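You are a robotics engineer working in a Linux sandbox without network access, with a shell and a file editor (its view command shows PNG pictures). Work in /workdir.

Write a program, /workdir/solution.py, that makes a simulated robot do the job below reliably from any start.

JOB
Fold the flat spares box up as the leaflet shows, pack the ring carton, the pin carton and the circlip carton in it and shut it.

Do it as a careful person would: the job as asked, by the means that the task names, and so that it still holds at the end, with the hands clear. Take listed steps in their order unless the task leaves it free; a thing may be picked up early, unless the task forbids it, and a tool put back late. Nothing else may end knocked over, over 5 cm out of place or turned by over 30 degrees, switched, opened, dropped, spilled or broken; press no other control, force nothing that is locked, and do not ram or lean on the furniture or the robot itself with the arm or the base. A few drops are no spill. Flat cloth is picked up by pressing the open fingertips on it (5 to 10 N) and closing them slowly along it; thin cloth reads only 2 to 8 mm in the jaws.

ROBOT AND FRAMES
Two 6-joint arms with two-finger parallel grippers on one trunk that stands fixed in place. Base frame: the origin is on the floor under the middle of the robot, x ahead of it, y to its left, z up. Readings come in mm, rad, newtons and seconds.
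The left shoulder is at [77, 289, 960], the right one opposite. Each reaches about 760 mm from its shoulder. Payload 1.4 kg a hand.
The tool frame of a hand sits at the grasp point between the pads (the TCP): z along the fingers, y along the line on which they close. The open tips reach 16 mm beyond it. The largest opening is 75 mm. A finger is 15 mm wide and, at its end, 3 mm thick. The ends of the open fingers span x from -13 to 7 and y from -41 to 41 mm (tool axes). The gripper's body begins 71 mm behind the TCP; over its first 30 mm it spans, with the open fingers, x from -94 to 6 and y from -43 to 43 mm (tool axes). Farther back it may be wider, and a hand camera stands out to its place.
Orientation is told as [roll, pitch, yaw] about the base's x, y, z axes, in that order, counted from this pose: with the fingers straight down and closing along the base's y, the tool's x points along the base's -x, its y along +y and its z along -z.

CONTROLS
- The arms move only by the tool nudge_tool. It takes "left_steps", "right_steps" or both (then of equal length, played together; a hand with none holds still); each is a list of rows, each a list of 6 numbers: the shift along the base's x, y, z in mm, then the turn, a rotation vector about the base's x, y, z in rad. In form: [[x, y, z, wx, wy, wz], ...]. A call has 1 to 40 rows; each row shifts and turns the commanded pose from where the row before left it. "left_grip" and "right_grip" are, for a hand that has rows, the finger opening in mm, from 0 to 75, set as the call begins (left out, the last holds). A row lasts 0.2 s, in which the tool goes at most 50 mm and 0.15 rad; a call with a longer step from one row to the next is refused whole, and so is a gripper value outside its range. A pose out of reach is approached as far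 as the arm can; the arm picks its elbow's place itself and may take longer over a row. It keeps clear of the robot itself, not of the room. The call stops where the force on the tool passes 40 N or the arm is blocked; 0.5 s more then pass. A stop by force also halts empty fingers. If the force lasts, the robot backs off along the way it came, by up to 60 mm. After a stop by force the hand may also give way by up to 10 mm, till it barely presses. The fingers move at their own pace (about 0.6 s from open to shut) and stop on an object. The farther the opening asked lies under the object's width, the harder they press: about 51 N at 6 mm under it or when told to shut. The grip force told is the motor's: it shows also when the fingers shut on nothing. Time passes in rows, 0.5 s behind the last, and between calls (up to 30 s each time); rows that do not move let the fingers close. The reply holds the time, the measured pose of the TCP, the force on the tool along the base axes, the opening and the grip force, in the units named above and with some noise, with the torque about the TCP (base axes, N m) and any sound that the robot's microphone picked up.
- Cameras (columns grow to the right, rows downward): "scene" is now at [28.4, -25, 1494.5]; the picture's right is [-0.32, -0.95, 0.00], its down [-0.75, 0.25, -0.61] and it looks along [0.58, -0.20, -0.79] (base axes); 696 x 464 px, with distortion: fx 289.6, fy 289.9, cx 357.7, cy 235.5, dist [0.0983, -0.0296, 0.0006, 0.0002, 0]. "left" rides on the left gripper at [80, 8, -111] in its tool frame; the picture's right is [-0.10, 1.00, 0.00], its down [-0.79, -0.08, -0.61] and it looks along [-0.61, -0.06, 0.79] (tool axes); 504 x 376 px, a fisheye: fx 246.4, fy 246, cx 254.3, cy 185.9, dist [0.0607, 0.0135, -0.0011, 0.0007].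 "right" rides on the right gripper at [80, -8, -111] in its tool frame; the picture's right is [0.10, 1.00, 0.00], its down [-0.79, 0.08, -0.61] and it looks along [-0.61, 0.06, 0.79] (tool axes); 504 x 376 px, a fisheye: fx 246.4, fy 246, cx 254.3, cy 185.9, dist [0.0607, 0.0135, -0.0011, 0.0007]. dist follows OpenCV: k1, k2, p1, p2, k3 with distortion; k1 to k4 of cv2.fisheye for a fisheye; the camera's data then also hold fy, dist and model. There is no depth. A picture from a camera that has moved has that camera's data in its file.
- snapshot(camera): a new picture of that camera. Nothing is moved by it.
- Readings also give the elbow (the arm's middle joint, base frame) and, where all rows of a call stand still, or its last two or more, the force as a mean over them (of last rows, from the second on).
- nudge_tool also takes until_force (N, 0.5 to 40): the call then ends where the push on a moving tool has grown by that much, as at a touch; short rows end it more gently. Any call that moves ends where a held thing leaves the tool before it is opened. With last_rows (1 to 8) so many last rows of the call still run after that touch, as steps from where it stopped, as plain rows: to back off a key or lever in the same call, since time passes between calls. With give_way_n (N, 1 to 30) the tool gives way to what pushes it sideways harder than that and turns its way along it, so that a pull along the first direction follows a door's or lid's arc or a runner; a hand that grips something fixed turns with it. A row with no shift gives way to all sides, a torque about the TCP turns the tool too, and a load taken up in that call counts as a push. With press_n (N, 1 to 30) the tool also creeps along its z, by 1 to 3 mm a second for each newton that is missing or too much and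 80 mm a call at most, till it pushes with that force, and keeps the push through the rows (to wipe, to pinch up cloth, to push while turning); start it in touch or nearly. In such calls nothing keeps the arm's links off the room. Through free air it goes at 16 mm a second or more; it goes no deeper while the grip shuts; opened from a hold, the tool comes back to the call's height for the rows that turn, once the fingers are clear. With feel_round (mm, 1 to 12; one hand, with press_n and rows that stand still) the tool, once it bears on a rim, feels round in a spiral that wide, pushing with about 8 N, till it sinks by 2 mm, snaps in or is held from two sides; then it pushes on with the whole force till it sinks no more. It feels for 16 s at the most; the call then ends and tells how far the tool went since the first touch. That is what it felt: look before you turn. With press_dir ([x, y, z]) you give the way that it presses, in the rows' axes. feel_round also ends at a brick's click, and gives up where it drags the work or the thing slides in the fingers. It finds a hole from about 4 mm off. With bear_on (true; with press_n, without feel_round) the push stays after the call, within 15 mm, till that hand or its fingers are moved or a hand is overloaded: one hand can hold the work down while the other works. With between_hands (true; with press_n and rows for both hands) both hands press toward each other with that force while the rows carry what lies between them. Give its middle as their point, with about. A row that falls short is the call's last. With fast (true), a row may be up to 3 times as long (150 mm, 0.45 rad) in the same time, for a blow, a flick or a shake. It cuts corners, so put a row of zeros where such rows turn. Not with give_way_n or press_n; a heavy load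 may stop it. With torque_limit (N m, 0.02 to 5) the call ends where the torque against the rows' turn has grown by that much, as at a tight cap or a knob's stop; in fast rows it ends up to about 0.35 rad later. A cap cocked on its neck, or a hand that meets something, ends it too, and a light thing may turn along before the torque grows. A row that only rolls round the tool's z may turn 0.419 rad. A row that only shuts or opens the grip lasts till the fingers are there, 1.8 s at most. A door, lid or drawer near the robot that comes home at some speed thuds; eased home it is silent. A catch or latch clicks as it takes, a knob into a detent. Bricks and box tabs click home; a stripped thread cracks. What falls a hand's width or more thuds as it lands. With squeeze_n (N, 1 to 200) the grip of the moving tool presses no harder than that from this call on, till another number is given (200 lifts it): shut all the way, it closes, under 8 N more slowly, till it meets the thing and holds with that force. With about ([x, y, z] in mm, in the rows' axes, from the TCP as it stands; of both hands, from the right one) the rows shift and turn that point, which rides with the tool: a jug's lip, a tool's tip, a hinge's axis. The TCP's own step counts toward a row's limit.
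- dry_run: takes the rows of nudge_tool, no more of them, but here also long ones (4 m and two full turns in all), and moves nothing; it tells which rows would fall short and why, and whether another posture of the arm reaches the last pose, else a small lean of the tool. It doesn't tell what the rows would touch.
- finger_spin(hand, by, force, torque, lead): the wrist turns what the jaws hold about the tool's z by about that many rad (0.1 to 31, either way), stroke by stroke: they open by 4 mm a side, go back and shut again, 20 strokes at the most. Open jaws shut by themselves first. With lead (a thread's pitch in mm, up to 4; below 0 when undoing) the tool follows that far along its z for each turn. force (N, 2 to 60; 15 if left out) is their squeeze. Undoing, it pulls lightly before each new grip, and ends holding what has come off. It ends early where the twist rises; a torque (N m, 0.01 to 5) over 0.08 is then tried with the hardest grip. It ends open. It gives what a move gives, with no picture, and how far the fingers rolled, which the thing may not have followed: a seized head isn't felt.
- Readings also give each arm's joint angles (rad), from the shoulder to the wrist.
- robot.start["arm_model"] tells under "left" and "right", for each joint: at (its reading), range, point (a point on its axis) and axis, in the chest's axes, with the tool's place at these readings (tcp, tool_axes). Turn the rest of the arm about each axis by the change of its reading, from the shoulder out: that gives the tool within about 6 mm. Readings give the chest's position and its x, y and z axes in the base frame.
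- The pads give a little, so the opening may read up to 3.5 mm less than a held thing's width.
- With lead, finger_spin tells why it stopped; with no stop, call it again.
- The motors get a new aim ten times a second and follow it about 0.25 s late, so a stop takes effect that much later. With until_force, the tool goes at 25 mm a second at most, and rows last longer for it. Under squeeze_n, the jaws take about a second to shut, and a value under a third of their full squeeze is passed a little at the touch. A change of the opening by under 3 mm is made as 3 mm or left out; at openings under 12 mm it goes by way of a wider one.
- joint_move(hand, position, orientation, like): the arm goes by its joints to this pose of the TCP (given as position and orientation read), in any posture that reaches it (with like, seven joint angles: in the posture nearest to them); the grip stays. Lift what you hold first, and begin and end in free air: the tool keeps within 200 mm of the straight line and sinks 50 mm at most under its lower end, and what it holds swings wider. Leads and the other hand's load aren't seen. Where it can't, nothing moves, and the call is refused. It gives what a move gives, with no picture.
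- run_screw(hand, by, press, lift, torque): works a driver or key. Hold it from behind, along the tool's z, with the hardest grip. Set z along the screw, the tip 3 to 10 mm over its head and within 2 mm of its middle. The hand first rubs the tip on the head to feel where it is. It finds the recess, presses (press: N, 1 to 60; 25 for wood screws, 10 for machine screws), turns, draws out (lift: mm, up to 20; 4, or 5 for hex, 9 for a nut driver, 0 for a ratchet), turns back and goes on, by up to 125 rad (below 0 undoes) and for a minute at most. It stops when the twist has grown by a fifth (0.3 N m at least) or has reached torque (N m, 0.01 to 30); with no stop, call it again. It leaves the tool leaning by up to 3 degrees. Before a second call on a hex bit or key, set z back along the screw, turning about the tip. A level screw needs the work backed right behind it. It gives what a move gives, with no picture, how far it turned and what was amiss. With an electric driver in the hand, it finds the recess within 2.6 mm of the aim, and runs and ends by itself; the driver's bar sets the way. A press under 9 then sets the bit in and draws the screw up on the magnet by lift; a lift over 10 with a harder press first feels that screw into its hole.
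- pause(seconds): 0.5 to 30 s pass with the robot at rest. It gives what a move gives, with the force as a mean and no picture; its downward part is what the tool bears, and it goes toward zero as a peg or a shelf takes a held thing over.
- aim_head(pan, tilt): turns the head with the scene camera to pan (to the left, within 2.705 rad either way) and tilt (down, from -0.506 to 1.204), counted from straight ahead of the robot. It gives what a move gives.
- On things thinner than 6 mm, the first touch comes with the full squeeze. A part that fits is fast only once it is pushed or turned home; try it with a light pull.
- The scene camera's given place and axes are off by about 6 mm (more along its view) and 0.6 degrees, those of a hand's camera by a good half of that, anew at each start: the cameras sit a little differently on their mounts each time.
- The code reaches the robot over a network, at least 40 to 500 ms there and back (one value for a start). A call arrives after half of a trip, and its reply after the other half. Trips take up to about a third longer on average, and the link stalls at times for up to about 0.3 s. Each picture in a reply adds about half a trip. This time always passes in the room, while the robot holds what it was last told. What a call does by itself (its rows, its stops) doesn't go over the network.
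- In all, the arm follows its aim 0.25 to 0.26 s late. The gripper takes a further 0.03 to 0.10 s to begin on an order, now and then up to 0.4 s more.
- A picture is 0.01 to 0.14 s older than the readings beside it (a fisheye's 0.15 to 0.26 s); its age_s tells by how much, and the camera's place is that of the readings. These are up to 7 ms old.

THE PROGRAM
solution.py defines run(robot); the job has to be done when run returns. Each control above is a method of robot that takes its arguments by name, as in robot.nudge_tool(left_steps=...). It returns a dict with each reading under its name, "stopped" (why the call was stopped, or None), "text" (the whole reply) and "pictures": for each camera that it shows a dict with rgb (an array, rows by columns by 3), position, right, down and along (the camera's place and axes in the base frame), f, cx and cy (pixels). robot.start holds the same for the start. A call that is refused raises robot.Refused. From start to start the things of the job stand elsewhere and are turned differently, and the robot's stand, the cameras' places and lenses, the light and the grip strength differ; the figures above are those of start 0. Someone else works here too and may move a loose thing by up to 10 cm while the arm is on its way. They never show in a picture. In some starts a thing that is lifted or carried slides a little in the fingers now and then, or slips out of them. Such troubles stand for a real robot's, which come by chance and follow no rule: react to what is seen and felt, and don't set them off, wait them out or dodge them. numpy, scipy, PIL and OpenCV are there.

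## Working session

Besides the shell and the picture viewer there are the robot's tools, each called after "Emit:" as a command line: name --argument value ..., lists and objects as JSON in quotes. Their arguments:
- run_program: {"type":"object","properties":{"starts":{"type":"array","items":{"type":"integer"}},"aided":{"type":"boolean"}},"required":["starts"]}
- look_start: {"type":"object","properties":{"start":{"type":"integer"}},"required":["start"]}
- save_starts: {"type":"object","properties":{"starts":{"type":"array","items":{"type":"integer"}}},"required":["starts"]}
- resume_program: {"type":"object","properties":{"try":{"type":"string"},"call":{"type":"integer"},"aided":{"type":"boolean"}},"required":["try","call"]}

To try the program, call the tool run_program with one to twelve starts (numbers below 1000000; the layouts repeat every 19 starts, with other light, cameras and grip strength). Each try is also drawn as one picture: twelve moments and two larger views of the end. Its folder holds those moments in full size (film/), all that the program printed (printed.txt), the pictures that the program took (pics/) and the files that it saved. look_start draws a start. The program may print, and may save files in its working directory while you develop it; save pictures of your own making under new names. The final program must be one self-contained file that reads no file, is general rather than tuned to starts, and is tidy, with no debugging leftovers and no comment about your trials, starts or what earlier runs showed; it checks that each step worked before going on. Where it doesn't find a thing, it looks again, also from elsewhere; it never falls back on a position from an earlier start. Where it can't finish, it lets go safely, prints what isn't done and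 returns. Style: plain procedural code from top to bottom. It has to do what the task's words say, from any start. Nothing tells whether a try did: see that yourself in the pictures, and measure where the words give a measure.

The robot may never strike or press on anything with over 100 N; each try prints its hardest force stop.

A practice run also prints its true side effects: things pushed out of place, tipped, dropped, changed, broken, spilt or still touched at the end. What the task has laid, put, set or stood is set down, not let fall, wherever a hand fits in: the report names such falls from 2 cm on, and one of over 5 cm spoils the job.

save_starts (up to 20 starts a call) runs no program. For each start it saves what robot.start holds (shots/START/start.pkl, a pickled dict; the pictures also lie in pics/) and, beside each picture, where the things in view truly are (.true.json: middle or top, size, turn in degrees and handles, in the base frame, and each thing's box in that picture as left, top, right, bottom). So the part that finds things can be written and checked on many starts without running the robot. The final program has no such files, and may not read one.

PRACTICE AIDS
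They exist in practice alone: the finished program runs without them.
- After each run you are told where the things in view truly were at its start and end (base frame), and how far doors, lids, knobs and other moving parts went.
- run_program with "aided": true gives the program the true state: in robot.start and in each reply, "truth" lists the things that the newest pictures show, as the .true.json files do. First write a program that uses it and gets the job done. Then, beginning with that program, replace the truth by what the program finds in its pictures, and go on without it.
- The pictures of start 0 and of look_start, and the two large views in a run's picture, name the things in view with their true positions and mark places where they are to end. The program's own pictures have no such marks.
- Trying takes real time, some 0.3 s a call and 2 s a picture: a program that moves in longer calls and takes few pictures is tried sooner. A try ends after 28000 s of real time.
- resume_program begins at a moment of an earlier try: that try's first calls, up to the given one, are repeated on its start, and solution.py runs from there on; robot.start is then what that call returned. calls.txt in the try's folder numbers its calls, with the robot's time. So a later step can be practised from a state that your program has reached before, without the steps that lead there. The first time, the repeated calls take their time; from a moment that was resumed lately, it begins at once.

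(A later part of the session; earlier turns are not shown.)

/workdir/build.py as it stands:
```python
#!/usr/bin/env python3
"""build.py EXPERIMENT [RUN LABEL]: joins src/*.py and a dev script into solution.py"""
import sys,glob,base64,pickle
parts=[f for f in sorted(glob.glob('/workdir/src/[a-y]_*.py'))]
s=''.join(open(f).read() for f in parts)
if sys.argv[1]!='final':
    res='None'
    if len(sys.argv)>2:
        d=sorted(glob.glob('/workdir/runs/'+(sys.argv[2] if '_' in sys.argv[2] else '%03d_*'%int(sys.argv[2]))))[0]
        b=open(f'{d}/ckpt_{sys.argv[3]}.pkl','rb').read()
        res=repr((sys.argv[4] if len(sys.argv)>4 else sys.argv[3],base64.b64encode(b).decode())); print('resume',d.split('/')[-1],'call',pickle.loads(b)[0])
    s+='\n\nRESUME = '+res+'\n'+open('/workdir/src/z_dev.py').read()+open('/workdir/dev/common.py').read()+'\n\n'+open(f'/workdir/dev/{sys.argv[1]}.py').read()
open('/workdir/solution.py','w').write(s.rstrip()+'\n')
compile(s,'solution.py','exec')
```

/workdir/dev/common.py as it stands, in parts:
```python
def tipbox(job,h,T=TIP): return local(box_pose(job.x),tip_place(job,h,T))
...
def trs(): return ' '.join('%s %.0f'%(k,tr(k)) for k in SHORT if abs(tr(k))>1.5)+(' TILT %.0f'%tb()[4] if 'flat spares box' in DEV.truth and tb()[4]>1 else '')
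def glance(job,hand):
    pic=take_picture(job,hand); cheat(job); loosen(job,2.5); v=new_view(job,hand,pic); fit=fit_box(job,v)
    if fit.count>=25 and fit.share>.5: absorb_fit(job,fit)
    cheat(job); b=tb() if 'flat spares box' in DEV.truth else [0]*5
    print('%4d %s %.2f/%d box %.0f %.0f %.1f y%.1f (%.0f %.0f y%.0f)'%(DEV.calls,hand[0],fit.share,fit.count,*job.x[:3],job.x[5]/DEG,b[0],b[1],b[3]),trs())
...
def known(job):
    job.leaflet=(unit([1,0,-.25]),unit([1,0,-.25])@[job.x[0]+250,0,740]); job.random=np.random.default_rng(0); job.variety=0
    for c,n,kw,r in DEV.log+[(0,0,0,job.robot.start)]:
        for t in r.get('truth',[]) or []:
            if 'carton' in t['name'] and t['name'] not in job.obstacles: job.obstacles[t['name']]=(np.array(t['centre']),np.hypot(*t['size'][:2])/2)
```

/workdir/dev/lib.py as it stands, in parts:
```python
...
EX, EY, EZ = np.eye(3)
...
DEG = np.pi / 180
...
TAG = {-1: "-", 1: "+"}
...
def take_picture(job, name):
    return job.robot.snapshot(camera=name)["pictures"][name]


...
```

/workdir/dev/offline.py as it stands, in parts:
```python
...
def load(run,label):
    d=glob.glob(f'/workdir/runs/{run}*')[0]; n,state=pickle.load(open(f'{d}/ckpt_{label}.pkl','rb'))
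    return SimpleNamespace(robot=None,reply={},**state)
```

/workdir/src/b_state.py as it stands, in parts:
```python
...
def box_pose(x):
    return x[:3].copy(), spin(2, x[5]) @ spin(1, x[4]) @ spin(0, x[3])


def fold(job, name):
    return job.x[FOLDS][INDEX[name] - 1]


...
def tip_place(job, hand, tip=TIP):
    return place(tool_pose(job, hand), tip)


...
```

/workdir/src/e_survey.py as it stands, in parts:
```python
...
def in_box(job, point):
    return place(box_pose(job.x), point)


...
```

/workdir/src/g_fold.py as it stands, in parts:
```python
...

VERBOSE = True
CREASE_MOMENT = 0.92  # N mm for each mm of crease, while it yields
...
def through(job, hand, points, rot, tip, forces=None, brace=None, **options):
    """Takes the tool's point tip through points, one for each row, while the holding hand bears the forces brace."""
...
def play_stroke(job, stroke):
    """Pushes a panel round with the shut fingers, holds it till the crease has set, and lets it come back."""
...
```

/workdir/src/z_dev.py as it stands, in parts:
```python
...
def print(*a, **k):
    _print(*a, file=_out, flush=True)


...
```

```bash
cd /workdir && ./p 036 200 | tail -50; ls runs/036_start4 runs/036_start4/film runs/036_start4/pics
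```

```text
      slid True [-4.8 -0.5  0.2]
      13/10 of 62 off [-0.7  0.5  0. ] extra 0.0 s- 81 fe- 75 be- 76 s+ 76 fe+ 75 be+ 78 fr 5 rim 3 in 3
      21/23 of 62 off [-0.8  0.3 -0. ] extra -0.5 s- 81 fe- 75 be- 76 s+ 76 fe+ 75 be+ 78 fr 8 rim 6 in 5
      30/31 of 62 off [-0.8  0.8 -0.2] extra -0.4 s- 81 fe- 75 be- 76 s+ 76 fe+ 75 be+ 78 fr 11 rim 8 in 7
      38/40 of 62 off [-0.8  1.1 -0.5] extra -0.3 s- 81 fe- 75 be- 76 s+ 76 fe+ 75 be+ 78 fr 14 rim 10 in 9
      47/48 of 62 off [-0.7  3.2 -1.8] extra -0.2 s- 81 fe- 75 be- 76 s+ 76 fe+ 75 be+ 78
      62/57 of 62 off [ 8.7 33.7 -1.8] extra -0.2 s- 81 fe- 75 be- 76 s+ 76 fe+ 75 be+ 78
 231 r 0.91/124 box 381 125 741.9 y0.6 (372 135 y2) s- 81 fe- 75 be- 76 s+ 76 fe+ 75 be+ 78
   plan right cost 0.55 total 0.55 at [   0.  -170.6] z [  0.  10. -99.] x [-100.   -0.   -0.] hold [0. 0.] [0. 0. 0.]
 233 r 1.00/110 box 385 129 741.6 y0.7 (372 135 y2) s- 81 fe- 75 be- 76 s+ 76 fe+ 75 be+ 78
      down 6 [-4.2 -3.5 -0.2]
      slid True [-4.2 -0.2  0.1]
      10/10 of 62 off [-1.1  0.3 -0. ] extra 0.0 s- 81 fe- 75 be- 76 s+ 76 fe+ 75 be+ 78 fr 5 rim 2
      20/20 of 62 off [-1.4  0.4 -0.1] extra -0.1 s- 81 fe- 75 be- 76 s+ 76 fe+ 75 be+ 78 fr 8 rim 5 in 4
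      29/30 of 62 off [-1.3  0.6 -0.2] extra -0.2 s- 81 fe- 75 be- 76 s+ 76 fe+ 75 be+ 78 fr 12 rim 7 in 6
      37/39 of 62 off [-1.3  1.2 -0.6] extra -0.2 s- 81 fe- 75 be- 76 s+ 76 fe+ 75 be+ 78 fr 14 rim 9 in 8
      46/47 of 62 off [-1.2  1.4 -0.6] extra -0.1 s- 81 fe- 75 be- 76 s+ 76 fe+ 75 be+ 78 fr 17 rim 11 in 10
      56/56 of 62 off [-1.4  1.6 -1. ] extra -0.0 s- 81 fe- 75 be- 76 s+ 76 fe+ 75 be+ 78 fr 23 rim 11 in 10
      62/62 of 62 off [-1.3  2.4 -0. ] extra -0.1 s- 81 fe- 75 be- 76 s+ 76 fe+ 75 be+ 78 fr 27 rim 11 in 10
 246 r 0.98/143 box 382 126 741.4 y0.5 (372 135 y2) s- 81 fe- 75 be- 76 s+ 76 fe+ 75 be+ 78 fr 9
   plan right cost 0.77 total 1.48 at [  15.  -170.6] z [ 31.  10. -95.] x [-95.   3. -31.] hold [0. 0.] [0. 0. 0.]
 248 r 1.00/65 box 383 128 741.3 y0.7 (372 135 y2) s- 81 fe- 75 be- 76 s+ 76 fe+ 75 be+ 78 fr 9
      slid False [0.8 2.6 0.2]
      15/15 of 95 off [-0.6 -0.4  0.1] extra 0.0 s- 81 fe- 75 be- 76 s+ 76 fe+ 75 be+ 78 fr 17 rim 2 in 2
      30/30 of 95 off [-0.9 -0.3  0. ] extra -0.2 s- 81 fe- 75 be- 76 s+ 76 fe+ 75 be+ 78 fr 22 rim 5 in 4
      45/45 of 95 off [-0.6  0.2 -0.2] extra -0.3 s- 81 fe- 75 be- 76 s+ 76 fe+ 75 be+ 78 fr 29 rim 8 in 6
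      58/60 of 95 off [-0.5 -0.1  0.2] extra -0.3 s- 81 fe- 75 be- 76 s+ 76 fe+ 75 be+ 78 fr 35 rim 8 in 7
      70/73 of 95 off [-0.5 -0.2  0.1] extra -0.3 s- 80 fe- 76 be- 76 s+ 76 fe+ 75 be+ 78 fr 42 rim 8 in 7
      84/85 of 95 off [-0.8 -0.3  0.3] extra -0.0 s- 78 fe- 78 be- 76 s+ 75 fe+ 75 be+ 78 fr 50 rim 8 in 7
      94/95 of 95 off [-0.4 -0.3  0.6] extra 0.1 s- 77 fe- 79 be- 76 s+ 74 fe+ 77 be+ 78 fr 56 rim 8 in 7
 260 r 0.98/65 box 381 125 741.0 y1.2 (372 135 y2) s- 77 fe- 75 be- 76 s+ 74 fe+ 75 be+ 78 fr 28
--- roll at call 260, clock 573
   plan right cost 0.03 total 1.16 at 0 z [ 13.  -0. -99.] x [-99.  -0. -13.] hold [ 0. 40.] [ 21. -64. -74.]
 265 r 0.90/107 box 379 125 741.5 y1.7 (372 135 y2) s- 77 fe- 75 be- 76 s+ 74 fe+ 75 be+ 78 fr 28
      11/14 of 176 off [-5.  -4.4  2.8] extra 0.0 s- 77 fe- 75 be- 76 s+ 74 fe+ 75 be+ 78 fr 40 rim 2
      26/25 of 176 off [-4.8 -2.2  2.2] extra 0.3 s- 77 fe- 75 be- 76 s+ 74 fe+ 75 be+ 78 fr 47 rim 4 in 3
      39/41 of 176 off [-2.  -2.8  3.8] extra 0.0 s- 76 fe- 77 be- 76 s+ 74 fe+ 75 be+ 78 fr 52 rim 5 in 5
      55/54 of 176 off [-2.3 -1.8  2.8] extra 0.1 s- 75 fe- 79 be- 76 s+ 72 fe+ 78 be+ 78 fr 59 rim 7 in 6
      74/69 of 176 off [ 1.8 -0.3  0.8] extra -0.2 s- 74 fe- 83 be- 76 s+ 71 fe+ 82 be+ 78 fr 71 rim 7 in 6
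      95/89 of 176 off [ 2.6 -0.2  0.6] extra -1.0 s- 74 fe- 88 be- 76 s+ 71 fe+ 87 be+ 78 fr 83 rim 7 in 6
      115/110 of 176 off [2.7 1.5 2.6] extra -1.0 s- 74 fe- 106 be- 76 s+ 71 fe+ 102 be+ 78 fr 94 rim 10 in 8
      131/129 of 176 off [2.9 5.  3.2] extra -1.0 s- 73 fe- 117 be- 76 s+ 70 fe+ 110 be+ 78 fr 97 rim 29 in 13
      142/145 of 176 off [2.1 6.3 2.2] extra -1.0 s- 73 fe- 119 be- 76 s+ 73 fe+ 119 be+ 78 fr 97 rim 46 in 13
      144/156 of 176 off [3.3 9.1 2.2] extra -0.7 s- 74 fe- 123 be- 76 s+ 74 fe+ 123 be+ 78 fr 97 rim 50 in 15
      145/158 of 176 off [4.  8.1 1.8] extra 0.7 s- 76 fe- 124 be- 76 s+ 75 fe+ 125 be+ 78 fr 97 rim 53 in 16
      147/159 of 176 off [4.1 7.3 1.6] extra 2.3 s- 76 fe- 126 be- 76 s+ 76 fe+ 126 be+ 78 fr 97 rim 54 in 17
      148/161 of 176 off [3.1 6.1 0.9] extra 3.8 s- 77 fe- 126 be- 76 s+ 77 fe+ 127 be+ 78 fr 96 rim 55 in 18
      148/162 of 176 off [3.8 7.5 1.2] extra 4.0 s- 78 fe- 127 be- 76 s+ 77 fe+ 128 be+ 78 fr 96 rim 56 in 18
      149/162 of 176 off [2.9 6.2 0.5] extra 4.0 s- 78 fe- 128 be- 76 s+ 78 fe+ 128 be+ 78 fr 96 rim 57 in 18
--- end at call 284, clock 606
runs/036_start4:
calls.txt
ckpt_end.pkl
ckpt_frontlift.pkl
ckpt_restand.pkl
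ckpt_roll.pkl
film
film.png
log.pkl
out.txt
pics
printed.txt
solution.py

runs/036_start4/film:
00_245s.png
01_273s.png
02_288s.png
03_322s.png
04_360s.png
05_381s.png
06_427s.png
07_456s.png
08_508s.png
09_564s.png
10_594s.png
11_606s.png

runs/036_start4/pics:
220_left.json
220_left.png
227_right.json
227_right.png
232_right.json
232_right.png
235_right.json
235_right.png
240_right.json
240_right.png
247_right.json
247_right.png
258_right.json
258_right.png
261_right.json
261_right.png
273_right.json
273_right.png
275_right.json
275_right.png
289_right.json
289_right.png
291_right.json
291_right.png
304_right.json
304_right.png
309_right.json
309_right.png
327_left.json
327_left.png
328_right.json
328_right.png
329_scene.json
329_scene.png
```

View /workdir/runs/036_start4/film.png

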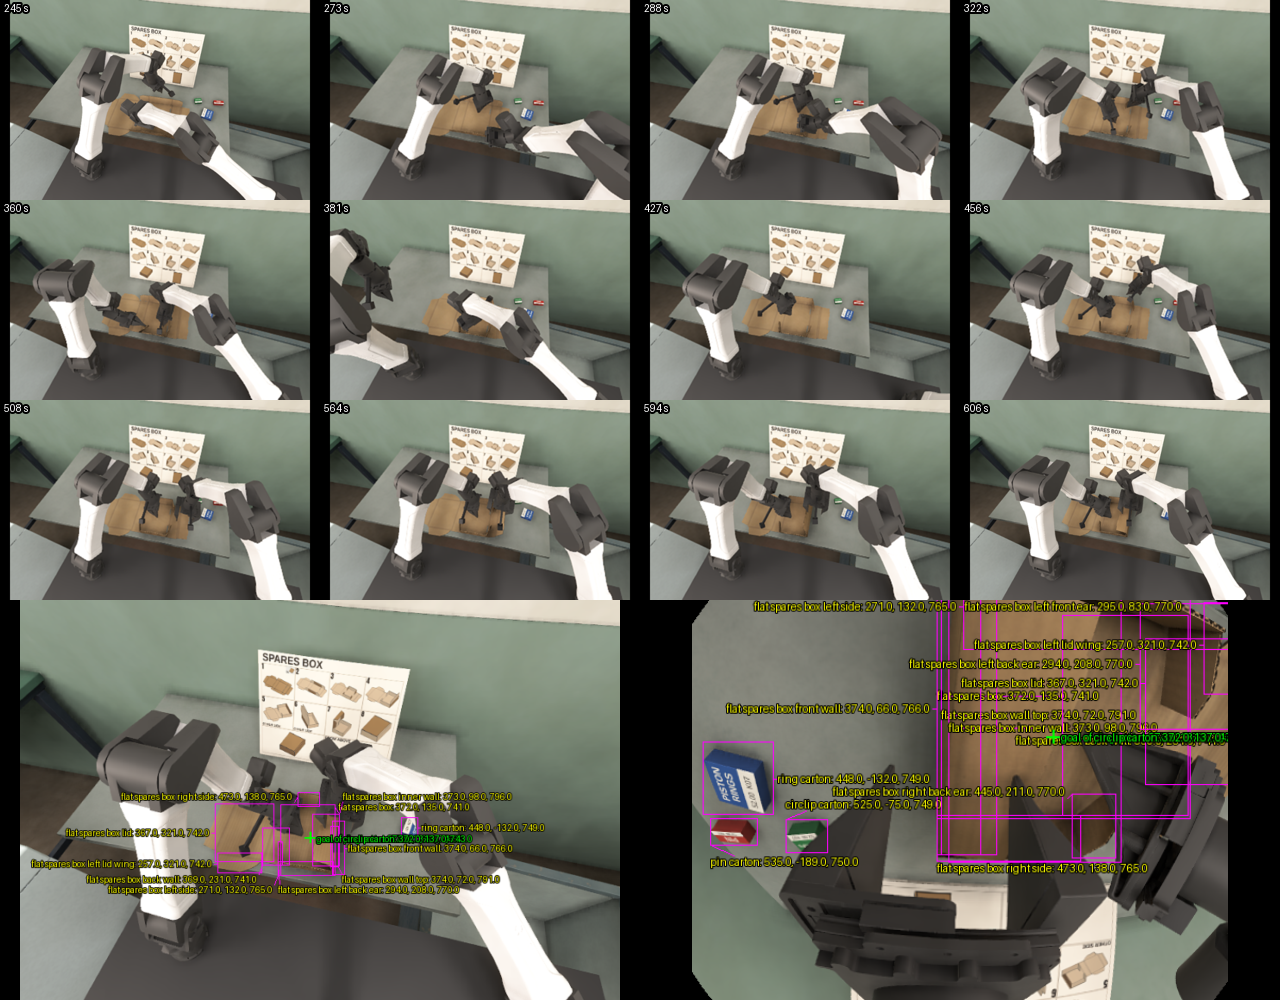

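```bash
cd /workdir && ls -la pics; ls runs; python3 - <<'E'
import json
t=json.load(open('shots/4/pics/000_scene.true.json')) if False else None
import glob
f=glob.glob('shots/4/**/*scene*.true.json',recursive=True)[0]
for x in json.load(open(f))['things']: print(x)
E
```

```text
total 2580
drwxr-xr-x 2 agent agent    4096 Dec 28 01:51 .
drwxr-xr-x 8 agent agent    4096 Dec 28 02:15 ..
-rw-r--r-- 1 agent agent  762270 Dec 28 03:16 m1.png
-rw-r--r-- 1 agent agent 1864294 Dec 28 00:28 tops.png
002_start0
003_start4
004_start4
005_start0
006_start7
007_start4
008_start4
009_start4
010_start4
011_start4
012_start4
013_start4
014_start4
015_start4
016_start4
017_start4
018_start4
019_start4
020_start4
021_start4
022_start4
023_start4
024_start4
025_start4
026_start13
026_start2
026_start4
026_start6
027_start4
028_start2
028_start4
028_start6
029_start2
030_start2
031_start11
031_start4
031_start6
032_start11
032_start4
033_start4
034_start11
034_start4
035_start4
036_start4
{'name': 'flat spares box', 'centre': [372.0, 136.0, 741.0], 'size': [193.0, 143.0, 3.0], 'yaw': 2.0, 'tilt': 0, 'foot_top_z': [740.0, 743.0], 'box': [284, 206, 352, 282]}
{'name': 'ring carton', 'centre': [448.0, -132.0, 749.0], 'size': [56.0, 56.0, 18.0], 'yaw': 167.0, 'tilt': 0, 'foot_top_z': [740.0, 758.0], 'box': [419, 206, 448, 235]}
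{'name': 'flat spares box inside', 'top': [372.0, 137.0, 743.0], 'size': [166.0, 106.0], 'yaw': 2.0}
{'name': 'pin carton', 'centre': [535.0, -189.0, 750.0], 'size': [54.0, 22.0, 20.0], 'yaw': -83.0, 'tilt': 0, 'foot_top_z': [740.0, 760.0], 'box': [444, 185, 468, 197]}
{'name': 'circlip carton', 'centre': [525.0, -75.0, 749.0], 'size': [40.0, 30.0, 18.0], 'yaw': -74.0, 'tilt': 0, 'foot_top_z': [740.0, 758.0], 'box': [401, 184, 420, 200]}
{'name': 'flat spares box left side', 'centre': [251.0, 132.0, 741.0], 'moves': 'turns', 'axis': [-0.03, 1.0, 0.0], 'pivot': [275.0, 132.0, 741.0], 'now': 0.0, 'shut_open': [90.0, 0.0], 'box': [282, 278, 347, 302]}
{'name': 'flat spares box left front ear', 'centre': [255.0, 34.0, 741.0], 'handles': [[265.0, 12.0, 741.0]], 'moves': 'turns', 'axis': [-1.0, -0.03, 0.0], 'pivot': [253.0, 63.0, 741.0], 'now': -0.0, 'shut_open': [90.0, 0.0], 'box': [344, 282, 372, 302]}
{'name': 'flat spares box front wall', 'centre': [375.0, 40.0, 741.0], 'moves': 'turns', 'axis': [-1.0, -0.03, 0.0], 'pivot': [374.0, 64.0, 741.0], 'now': -0.0, 'shut_open': [90.0, 0.0], 'box': [347, 207, 372, 282]}
{'name': 'flat spares box wall top', 'centre': [376.0, 13.0, 741.0], 'moves': 'turns', 'axis': [-1.0, -0.03, 0.0], 'pivot': [376.0, 16.0, 741.0], 'now': -0.0, 'shut_open': [90.0, 0.0], 'box': [369, 209, 374, 281]}
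{'name': 'flat spares box inner wall', 'centre': [377.0, -14.0, 741.0], 'handles': [[377.0, -30.0, 741.0]], 'moves': 'turns', 'axis': [-1.0, -0.03, 0.0], 'pivot': [376.0, 9.0, 741.0], 'now': -0.0, 'shut_open': [90.0, 0.0], 'box': [371, 209, 393, 281]}
{'name': 'flat spares box left back ear', 'centre': [248.0, 227.0, 741.0], 'handles': [[257.0, 248.0, 741.0]], 'moves': 'turns', 'axis': [1.0, 0.03, 0.0], 'pivot': [248.0, 200.0, 741.0], 'now': 0.0, 'shut_open': [90.0, 0.0], 'box': [258, 278, 285, 298]}
{'name': 'flat spares box back wall', 'centre': [369.0, 231.0, 741.0], 'moves': 'turns', 'axis': [1.0, 0.03, 0.0], 'pivot': [369.0, 207.0, 741.0], 'now': -0.0, 'shut_open': [90.0, 0.0], 'box': [263, 204, 289, 279]}
{'name': 'flat spares box right side', 'centre': [492.0, 140.0, 741.0], 'moves': 'turns', 'axis': [0.03, -1.0, 0.0], 'pivot': [468.0, 139.0, 741.0], 'now': 0.0, 'shut_open': [90.0, 0.0], 'box': [312, 191, 343, 207]}
{'name': 'flat spares box right front ear', 'centre': [496.0, 42.0, 741.0], 'handles': [[492.0, 19.0, 741.0]], 'moves': 'turns', 'axis': [-1.0, -0.03, 0.0], 'pivot': [495.0, 72.0, 741.0], 'now': -0.0, 'shut_open': [90.0, 0.0], 'box': [354, 193, 375, 208]}
{'name': 'flat spares box right back ear', 'centre': [489.0, 235.0, 741.0], 'handles': [[484.0, 255.0, 741.0]], 'moves': 'turns', 'axis': [1.0, 0.03, 0.0], 'pivot': [491.0, 208.0, 741.0], 'now': 0.0, 'shut_open': [90.0, 0.0]}
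{'name': 'flat spares box left lid wing', 'centre': [255.0, 321.0, 741.0], 'handles': [[241.0, 332.0, 741.0]], 'moves': 'turns', 'axis': [-0.03, 1.0, 0.0], 'pivot': [274.0, 319.0, 741.0], 'now': 0.0, 'shut_open': [90.0, 0.0], 'box': [207, 272, 260, 292]}
```

```bash
cd /workdir && sed -i 's/^VERBOSE = True/VERBOSE = False/' src/g_fold.py && cat >> dev/common.py <<'E'
def go(job,plan,p,f,rows=5,label=''):
    h=plan.hand; B=box_pose(job.x); here=tip_place(job,h,plan.tip); goal=in_box(job,p); f=B[1]@np.array(f,float)
    f0=getattr(plan,'f',f); s=np.linspace(0,1,rows+1)[1:,None]; F=f0+s*(f-f0); plan.f=f
    through(job,h,here+s*(goal-here),plan.rot,plan.tip,F,F)
    print('   ',label,'aim',np.array(p,float),'F',B[1].T@f,'at',tipbox(job,h,plan.tip),trs())
E
cat > dev/y1.py <<'E'
exec(open('/workdir/dev/x4.py').read()) if False else None
def brute(job):
    p=job.plan; here=tipbox(job,p.hand,p.tip); print(here)
    for F in (12,16,20,25):
        here=tipbox(job,p.hand,p.tip)
        go(job,p,[0,here[1],here[2]-2],[0,0,-F])
    for k in range(3):
        for dv,fv in ((-8,-6),(8,4)):
            here=tipbox(job,p.hand,p.tip)
            go(job,p,[0,here[1]+dv,here[2]-2],[0,fv,-22])
DEV_STEPS=[('brute',brute)]
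E
./build.py y1 036_start4 end brute
```

```text
resume 036_start4 call 284
```

Emit:
resume_program --try "036_start4" --call 284 --aided true

```text
start 4: the program ran to its end; ended at 622 s after 10 calls; force stops 0; side effects: kit box is still touched; kit box inner is still touched; picture: runs/037_start4/film.png
truly, at the start (base frame, mm): flat spares box middle [372.0, 136.0, 741.0], turned 2.0 degrees; ring carton middle [448.0, -132.0, 749.0], turned 167.0 degrees; flat spares box inside top [372.0, 137.0, 743.0], turned 2.0 degrees; pin carton middle [535.0, -189.0, 750.0], turned -83.0 degrees; circlip carton middle [525.0, -75.0, 749.0], turned -74.0 degrees; flat spares box left side middle [251.0, 132.0, 741.0], turned to 0.0 degrees (shut 90.0, open 0.0); flat spares box left front ear middle [255.0, 34.0, 741.0], turned to -0.0 degrees (shut 90.0, open 0.0); flat spares box front wall middle [375.0, 40.0, 741.0], turned to -0.0 degrees (shut 90.0, open 0.0); flat spares box wall top middle [376.0, 13.0, 741.0], turned to -0.0 degrees (shut 90.0, open 0.0); flat spares box inner wall middle [377.0, -14.0, 741.0], turned to -0.0 degrees (shut 90.0, open 0.0); flat spares box left back ear middle [248.0, 227.0, 741.0], turned to 0.0 degrees (shut 90.0, open 0.0); flat spares box back wall middle [369.0, 231.0, 741.0], turned to -0.0 degrees (shut 90.0, open 0.0); flat spares box right side middle [492.0, 140.0, 741.0], turned to 0.0 degrees (shut 90.0, open 0.0); flat spares box right front ear middle [496.0, 42.0, 741.0], turned to -0.0 degrees (shut 90.0, open 0.0); flat spares box right back ear middle [489.0, 235.0, 741.0], turned to 0.0 degrees (shut 90.0, open 0.0); flat spares box left lid wing middle [255.0, 321.0, 741.0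], turned to 0.0 degrees (shut 90.0, open 0.0)
truly, at the end (base frame, mm): flat spares box middle [372.0, 135.0, 741.0], turned 2.0 degrees; ring carton middle [448.0, -132.0, 749.0], turned 167.0 degrees; flat spares box inside top [372.0, 137.0, 743.0], turned 2.0 degrees; pin carton middle [535.0, -189.0, 750.0], turned -83.0 degrees; circlip carton middle [525.0, -75.0, 749.0], turned -74.0 degrees; flat spares box wall top middle [374.0, 70.0, 791.0], turned to 65.2 degrees (shut 90.0, open 0.0); flat spares box inner wall middle [373.0, 97.0, 792.0], turned to 19.7 degrees (shut 90.0, open 0.0); flat spares box front wall middle [374.0, 65.0, 766.0], turned to 93.9 degrees (shut 90.0, open 0.0); flat spares box back wall middle [369.0, 231.0, 741.0], turned to 0.0 degrees (shut 90.0, open 0.0); flat spares box left back ear middle [297.0, 208.0, 768.0], turned to 75.5 degrees (shut 90.0, open 0.0); flat spares box right back ear middle [443.0, 211.0, 768.0], turned to 78.4 degrees (shut 90.0, open 0.0); flat spares box right front ear middle [452.0, 89.0, 768.0], turned to 133.1 degrees (shut 90.0, open 0.0); flat spares box left front ear middle [295.0, 84.0, 768.0], turned to 133.0 degrees (shut 90.0, open 0.0); flat spares box left side middle [273.0, 132.0, 765.0], turned to 83.1 degrees (shut 90.0, open 0.0); flat spares box right side middle [471.0, 138.0, 765.0], turned to 83.1 degrees (shut 90.0, open 0.0); flat spares box lid middle [367.0, 321.0, 741.0], turned to -0.0 degrees (shut 90.0, open 0.0)
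truly, parts that move: flat spares box left side turns from 90 (shut) to 0 (open) degrees: 0 at the start, 0 to 90.9 on the way, 83.1 at the end; flat spares box left front ear turns from 90 (shut) to 0 (open) degrees: -0 at the start, -0 to 133 on the way, 133 at the end; flat spares box front wall turns from 90 (shut) to 0 (open) degrees: -0 at the start, -0 to 97.2 on the way, 93.9 at the end; flat spares box wall top turns from 90 (shut) to 0 (open) degrees: -0 at the start, -0.5 to 65.2 on the way, 65.2 at the end; flat spares box inner wall turns from 90 (shut) to 0 (open) degrees: -0 at the start, -0.2 to 19.7 on the way, 19.7 at the end; flat spares box left back ear turns from 90 (shut) to 0 (open) degrees: 0 at the start, 0 to 75.5 on the way, 75.5 at the end; flat spares box back wall turns from 90 (shut) to 0 (open) degrees: -0 at the start, -0 to -0 on the way, 0 at the end; flat spares box right side turns from 90 (shut) to 0 (open) degrees: 0 at the start, 0 to 91 on the way, 83.1 at the end
```

```bash
cd /workdir && ./p
```

```text
== 037_start4
--- brute at call 284, clock 606
[  2.9 -28.2  57.5]
     aim [  0.  -28.2  55.5] F [  0.   0. -12.] at [  2.2 -26.9  54.3] s- 79 fe- 128 be- 76 s+ 78 fe+ 129 be+ 78 fr 96 rim 58 in 18
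     aim [  0.  -26.9  52.3] F [ -0.   0. -16.] at [  2.3 -26.3  53.8] s- 79 fe- 129 be- 76 s+ 79 fe+ 129 be+ 78 fr 96 rim 59 in 18
     aim [  0.  -26.3  51.8] F [ -0.   0. -20.] at [  2.  -26.2  53.3] s- 80 fe- 130 be- 76 s+ 80 fe+ 130 be+ 78 fr 96 rim 60 in 19
     aim [  0.  -26.2  51.3] F [  0.   0. -25.] at [  1.2 -26.6  51.7] s- 80 fe- 130 be- 76 s+ 80 fe+ 131 be+ 78 fr 95 rim 60 in 20
     aim [  0.  -34.6  49.7] F [ -0.  -6. -22.] at [  1.2 -29.4  50.8] s- 80 fe- 131 be- 76 s+ 80 fe+ 131 be+ 78 fr 95 rim 61 in 20
     aim [  0.  -21.4  48.8] F [  0.   4. -22.] at [  2.6 -24.8  54.6] s- 81 fe- 132 be- 76 s+ 81 fe+ 132 be+ 78 fr 95 rim 62 in 20
     aim [  0.  -32.8  52.6] F [ -0.  -6. -22.] at [  1.2 -29.4  50.5] s- 82 fe- 132 be- 76 s+ 82 fe+ 132 be+ 78 fr 94 rim 63 in 20
     aim [  0.  -21.4  48.5] F [  0.   4. -22.] at [  2.3 -25.4  53.7] s- 82 fe- 132 be- 76 s+ 82 fe+ 132 be+ 78 fr 94 rim 64 in 20
     aim [  0.  -33.4  51.7] F [ -0.  -6. -22.] at [  1.9 -29.4  50. ] s- 82 fe- 132 be- 76 s+ 82 fe+ 132 be+ 78 fr 94 rim 64 in 20
     aim [  0.  -21.4  48. ] F [  0.   4. -22.] at [  2.4 -25.7  53.1] s- 83 fe- 133 be- 76 s+ 83 fe+ 133 be+ 78 fr 94 rim 65 in 20
--- end at call 294, clock 622
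```

```bash
cd /workdir && ./p 034 200 "held|---" | head -40; cat > dev/y2.py <<'E'
def hardfold(job):
    known(job); s=1; name='side+'; now=fold(job,name)
    stroke=SimpleNamespace(panel=name,keys=[{name:now},{name:160*DEG}],pushes=[2,5],spots=[np.array([s*144.6,v]) for v in (0,-45,45)],outward=s*EX,depth=11,by_tip=0,stride=18,thrust=1,extra=12,back=.25,support='floor')
    global VERBOSE; VERBOSE=True
    r=job.robot; old=r.pause
    def pause(seconds):
        for k in range(3):
            x=old(seconds=20); print('   pause',trs())
        return x
    r.pause=pause
    play_stroke(job,stroke)
    for k in range(3): old(seconds=20); glance(job,'left')
DEV_STEPS=[('hard',hardfold)]
E
./build.py y2 034_start4 ears hard
```

```text
== 034_start11
--- survey at call 0, clock 0
--- sides at call 21, clock 55
      held s- 137 fe- -5 be- -5
      held s- 81 s+ 137 fe+ -5 be+ -5
--- ears at call 109, clock 263
      held s- 106 fe- 13 s+ 81 fr -2
      held s- 98 fe- 12 s+ 81
      held s- 81 s+ 81 fe+ 2
      held s- 81 s+ 81 fe+ 2
      held s- 101 s+ 81 fe+ 2
      held s- 98 s+ 81 fe+ 2
      held s- 81 s+ 80 fe+ 2 be+ 153
--- end at call 196, clock 484
== 034_start4
--- survey at call 0, clock 0
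--- sides at call 21, clock 46
      held s- 136 fe- -4 be- -4
      held s- 136 fe- -3 be- -3
      held s- 81 s+ 134
--- ears at call 116, clock 245
resume 034_start4 call 116
```

Emit:
resume_program --try "034_start4" --call 116 --aided true

```text
start 4: the program ran to its end; ended at 402 s after 25 calls; force stops 0; side effects: kit box is still touched; picture: runs/038_start4/film.png
truly, at the start (base frame, mm): flat spares box middle [372.0, 136.0, 741.0], turned 2.0 degrees; ring carton middle [448.0, -132.0, 749.0], turned 167.0 degrees; flat spares box inside top [372.0, 137.0, 743.0], turned 2.0 degrees; pin carton middle [535.0, -189.0, 750.0], turned -83.0 degrees; circlip carton middle [525.0, -75.0, 749.0], turned -74.0 degrees; flat spares box left side middle [251.0, 132.0, 741.0], turned to 0.0 degrees (shut 90.0, open 0.0); flat spares box left front ear middle [255.0, 34.0, 741.0], turned to -0.0 degrees (shut 90.0, open 0.0); flat spares box front wall middle [375.0, 40.0, 741.0], turned to -0.0 degrees (shut 90.0, open 0.0); flat spares box wall top middle [376.0, 13.0, 741.0], turned to -0.0 degrees (shut 90.0, open 0.0); flat spares box inner wall middle [377.0, -14.0, 741.0], turned to -0.0 degrees (shut 90.0, open 0.0); flat spares box left back ear middle [248.0, 227.0, 741.0], turned to 0.0 degrees (shut 90.0, open 0.0); flat spares box back wall middle [369.0, 231.0, 741.0], turned to -0.0 degrees (shut 90.0, open 0.0); flat spares box right side middle [492.0, 140.0, 741.0], turned to 0.0 degrees (shut 90.0, open 0.0); flat spares box right front ear middle [496.0, 42.0, 741.0], turned to -0.0 degrees (shut 90.0, open 0.0); flat spares box right back ear middle [489.0, 235.0, 741.0], turned to 0.0 degrees (shut 90.0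, open 0.0); flat spares box left lid wing middle [255.0, 321.0, 741.0], turned to 0.0 degrees (shut 90.0, open 0.0)
truly, at the end (base frame, mm): flat spares box middle [372.0, 136.0, 741.0], turned 2.0 degrees; ring carton middle [448.0, -132.0, 749.0], turned 167.0 degrees; flat spares box inside top [372.0, 137.0, 743.0], turned 2.0 degrees; pin carton middle [535.0, -189.0, 750.0], turned -83.0 degrees; circlip carton middle [525.0, -75.0, 749.0], turned -74.0 degrees; flat spares box left side middle [271.0, 132.0, 765.0], turned to 80.9 degrees (shut 90.0, open 0.0); flat spares box right side middle [466.0, 139.0, 766.0], turned to 95.6 degrees (shut 90.0, open 0.0); flat spares box front wall middle [375.0, 40.0, 741.0], turned to -0.0 degrees (shut 90.0, open 0.0); flat spares box back wall middle [369.0, 231.0, 741.0], turned to 0.0 degrees (shut 90.0, open 0.0); flat spares box right back ear middle [481.0, 227.0, 767.0], turned to -43.0 degrees (shut 90.0, open 0.0); flat spares box right front ear middle [489.0, 50.0, 767.0], turned to -43.0 degrees (shut 90.0, open 0.0); flat spares box left front ear middle [274.0, 35.0, 765.0], turned to -1.1 degrees (shut 90.0, open 0.0); flat spares box left back ear middle [268.0, 228.0, 765.0], turned to -1.1 degrees (shut 90.0, open 0.0); flat spares box wall top middle [376.0, 13.0, 742.0], turned to -0.0 degrees (shut 90.0, open 0.0); flat spares box inner wall middle [377.0, -14.0, 742.0], turned to 0.0 degrees (shut 90.0, open 0.0); flat spares box lid middle [366.0, 322.0, 741.0], turned to -0.0 degrees (shut 90.0, open 0.0)
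truly, parts that move: flat spares box left side turns from 90 (shut) to 0 (open) degrees: 0 at the start, 0 to 80.9 on the way, 80.9 at the end; flat spares box left front ear turns from 90 (shut) to 0 (open) degrees: -0 at the start, -1.1 to -0 on the way, -1.1 at the end; flat spares box front wall turns from 90 (shut) to 0 (open) degrees: -0 at the start, -0 to -0 on the way, -0 at the end; flat spares box wall top turns from 90 (shut) to 0 (open) degrees: -0 at the start, -0 to -0 on the way, -0 at the end; flat spares box inner wall turns from 90 (shut) to 0 (open) degrees: -0 at the start, -0 to -0 on the way, 0 at the end; flat spares box left back ear turns from 90 (shut) to 0 (open) degrees: 0 at the start, -1.2 to 0 on the way, -1.1 at the end; flat spares box back wall turns from 90 (shut) to 0 (open) degrees: -0 at the start, -0 to -0 on the way, 0 at the end; flat spares box right side turns from 90 (shut) to 0 (open) degrees: 0 at the start, 0 to 159.7 on the way, 95.6 at the end
```

```bash
cd /workdir && ./p
```

```text
== 038_start4
--- hard at call 116, clock 245
   plan left cost 0.05 total 0.73 at [144.6   0. ] z [ -0. -24. -97.] x [  0.  97. -24.] hold [-32.   0.] [0. 0. 0.]
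 118 l 0.98/46 box 381 132 741.4 y1.1 (372 136 y2) s- 81 s+ 75
      29/18 of 63 off [ 0.7  0.9 -2.9] extra 0.0 s- 81 s+ 105
      49/47 of 63 off [ 1.   1.5 -1.1] extra -1.0 s- 81 s+ 134
      51/63 of 63 off [ 4.2 -0.  -3.7] extra -1.0 s- 81 s+ 135 fe+ -2 be+ -2
      51/63 of 63 off [ 4.8 -0.1 -4.3] extra 0.5 s- 81 s+ 138 fe+ -5 be+ -5
      53/63 of 63 off [ 5.2 -0.2 -4.6] extra 2.5 s- 81 s+ 141 fe+ -13 be+ -13
      55/63 of 63 off [ 5.7 -0.  -4.3] extra 3.8 s- 81 s+ 144 fe+ -20 be+ -19
      56/63 of 63 off [ 5.5  0.2 -4.1] extra 4.8 s- 81 s+ 145 fe+ -24 be+ -24
      58/63 of 63 off [ 5.4  0.7 -3.3] extra 5.6 s- 81 s+ 146 fe+ -27 be+ -27
      58/63 of 63 off [ 5.4  0.6 -3.5] extra 6.2 s- 81 s+ 147 fe+ -28 be+ -28
      58/63 of 63 off [ 5.5  0.6 -3.5] extra 7.4 s- 81 s+ 147 fe+ -28 be+ -28
      58/63 of 63 off [ 5.5  0.8 -3.4] extra 8.7 s- 81 s+ 147 fe+ -30 be+ -30
   pause s- 81 s+ 160 fe+ -75 be+ -75
   pause s- 81 s+ 160 fe+ -75 be+ -75
   pause s- 81 s+ 160 fe+ -75 be+ -75
      held s- 81 s+ 160 fe+ -75 be+ -75
 135 l 0.90/68 box 381 128 741.4 y1.5 (372 136 y2) s- 81 s+ 96 fe+ -43 be+ -43
 137 l 0.93/73 box 379 131 741.5 y1.6 (372 136 y2) s- 81 s+ 96 fe+ -43 be+ -43
 139 l 0.92/71 box 379 131 741.5 y1.7 (372 136 y2) s- 81 s+ 96 fe+ -43 be+ -43
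 141 l 1.00/74 box 378 131 741.6 y1.8 (372 136 y2) s- 81 s+ 96 fe+ -43 be+ -43
--- end at call 141, clock 340
```

```bash
cd /workdir && cat > dev/y2.py <<'E'
def snap(job,*names):
    for n in names: take_picture(job,n)
def hardfold(job):
    known(job)
    for s in (1,-1):
        name='side'+TAG[s]; now=fold(job,name); fe,be='front ear'+TAG[s],'back ear'+TAG[s]
        K=lambda a,e:{name:a,fe:e*DEG,be:e*DEG}
        play_stroke(job,SimpleNamespace(panel=name,keys=[K(now,0),K(134*DEG,0),K(147*DEG,-6),K(160*DEG,-12)],pushes=[2,3.4,11,12],spots=[np.array([s*144.6,v]) for v in (0,-45,45)],outward=s*EX,depth=11,by_tip=0,stride=18,thrust=1,extra=5,back=.25,support='floor'))
def ears(job):
    for end,sv in (('front',-1),('back',1)):
        for s in (-1,1):
            name=end+' ear'+TAG[s]; wall='side'+TAG[s]; top=142*DEG
            for k in range(2):
                w=fold(job,wall); now=fold(job,name)
                keys=[{name:now,wall:w},{name:max(30*DEG,now+10*DEG),wall:min(w,92*DEG)},{name:max(90*DEG,now+25*DEG),wall:min(w,91*DEG)},{name:top,wall:min(w,88*DEG)}]
                play_stroke(job,SimpleNamespace(panel=name,keys=keys,pushes=[.9,1.3,1.2,1],spots=[np.array([s*141,sv*(68.3+46)])],outward=s*EX,depth=30,by_tip=3,stride=24,thrust=0,extra=2,back=.4,support='floor'))
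                if fold(job,name)>72*DEG: break
                top+=5*DEG
VERBOSE=True
DEV_STEPS=[('hard',hardfold),('ears',ears)]
E
./build.py y2 034_start4 ears hard
```

```text
resume 034_start4 call 116
```

Emit:
resume_program --try "034_start4" --call 116 --aided true

```text
start 4: the program ran to its end; ended at 488 s after 111 calls; force stops 0; side effects: kit box is still touched; picture: runs/039_start4/film.png
truly, at the start (base frame, mm): flat spares box middle [372.0, 136.0, 741.0], turned 2.0 degrees; ring carton middle [448.0, -132.0, 749.0], turned 167.0 degrees; flat spares box inside top [372.0, 137.0, 743.0], turned 2.0 degrees; pin carton middle [535.0, -189.0, 750.0], turned -83.0 degrees; circlip carton middle [525.0, -75.0, 749.0], turned -74.0 degrees; flat spares box left side middle [251.0, 132.0, 741.0], turned to 0.0 degrees (shut 90.0, open 0.0); flat spares box left front ear middle [255.0, 34.0, 741.0], turned to -0.0 degrees (shut 90.0, open 0.0); flat spares box front wall middle [375.0, 40.0, 741.0], turned to -0.0 degrees (shut 90.0, open 0.0); flat spares box wall top middle [376.0, 13.0, 741.0], turned to -0.0 degrees (shut 90.0, open 0.0); flat spares box inner wall middle [377.0, -14.0, 741.0], turned to -0.0 degrees (shut 90.0, open 0.0); flat spares box left back ear middle [248.0, 227.0, 741.0], turned to 0.0 degrees (shut 90.0, open 0.0); flat spares box back wall middle [369.0, 231.0, 741.0], turned to -0.0 degrees (shut 90.0, open 0.0); flat spares box right side middle [492.0, 140.0, 741.0], turned to 0.0 degrees (shut 90.0, open 0.0); flat spares box right front ear middle [496.0, 42.0, 741.0], turned to -0.0 degrees (shut 90.0, open 0.0); flat spares box right back ear middle [489.0, 235.0, 741.0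], turned to 0.0 degrees (shut 90.0, open 0.0); flat spares box left lid wing middle [255.0, 321.0, 741.0], turned to 0.0 degrees (shut 90.0, open 0.0)
truly, at the end (base frame, mm): flat spares box middle [373.0, 135.0, 741.0], turned 1.0 degrees; ring carton middle [448.0, -132.0, 749.0], turned 167.0 degrees; flat spares box inside top [373.0, 136.0, 743.0], turned 1.0 degrees; pin carton middle [535.0, -189.0, 750.0], turned -83.0 degrees; circlip carton middle [525.0, -75.0, 749.0], turned -74.0 degrees; flat spares box left front ear middle [283.0, 36.0, 767.0], turned to 17.2 degrees (shut 90.0, open 0.0); flat spares box left side middle [272.0, 132.0, 765.0], turned to 80.0 degrees (shut 90.0, open 0.0); flat spares box right back ear middle [440.0, 207.0, 765.0], turned to 83.8 degrees (shut 90.0, open 0.0); flat spares box front wall middle [375.0, 39.0, 741.0], turned to 0.0 degrees (shut 90.0, open 0.0); flat spares box wall top middle [376.0, 11.0, 742.0], turned to 0.4 degrees (shut 90.0, open 0.0); flat spares box right lid wing middle [479.0, 326.0, 742.0], turned to -0.0 degrees (shut 90.0, open 0.0); flat spares box back wall middle [371.0, 230.0, 742.0], turned to 0.0 degrees (shut 90.0, open 0.0); flat spares box right side middle [469.0, 137.0, 766.0], turned to 92.0 degrees (shut 90.0, open 0.0); flat spares box inner wall middle [377.0, -15.0, 742.0], turned to 0.6 degrees (shut 90.0, open 0.0); flat spares box right front ear middle [441.0, 65.0, 765.0], turned to 83.6 degrees (shut 90.0, open 0.0); flat spares box lid middle [369.0, 321.0, 742.0], turned to -0.0 degrees (shut 90.0, open 0.0)
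truly, parts that move: flat spares box left side turns from 90 (shut) to 0 (open) degrees: 0 at the start, 0 to 159.5 on the way, 80 at the end; flat spares box left front ear turns from 90 (shut) to 0 (open) degrees: -0 at the start, -74.2 to 49.9 on the way, 17.2 at the end; flat spares box front wall turns from 90 (shut) to 0 (open) degrees: -0 at the start, -3.3 to -0 on the way, 0 at the end; flat spares box wall top turns from 90 (shut) to 0 (open) degrees: -0 at the start, -0 to 1.9 on the way, 0.4 at the end; flat spares box inner wall turns from 90 (shut) to 0 (open) degrees: -0 at the start, -0 to 0.6 on the way, 0.6 at the end; flat spares box left back ear turns from 90 (shut) to 0 (open) degrees: 0 at the start, -74.2 to 0 on the way, -31.5 at the end; flat spares box back wall turns from 90 (shut) to 0 (open) degrees: -0 at the start, -0 to 0.9 on the way, 0 at the end; flat spares box right side turns from 90 (shut) to 0 (open) degrees: 0 at the start, 0 to 160.8 on the way, 92 at the end
```

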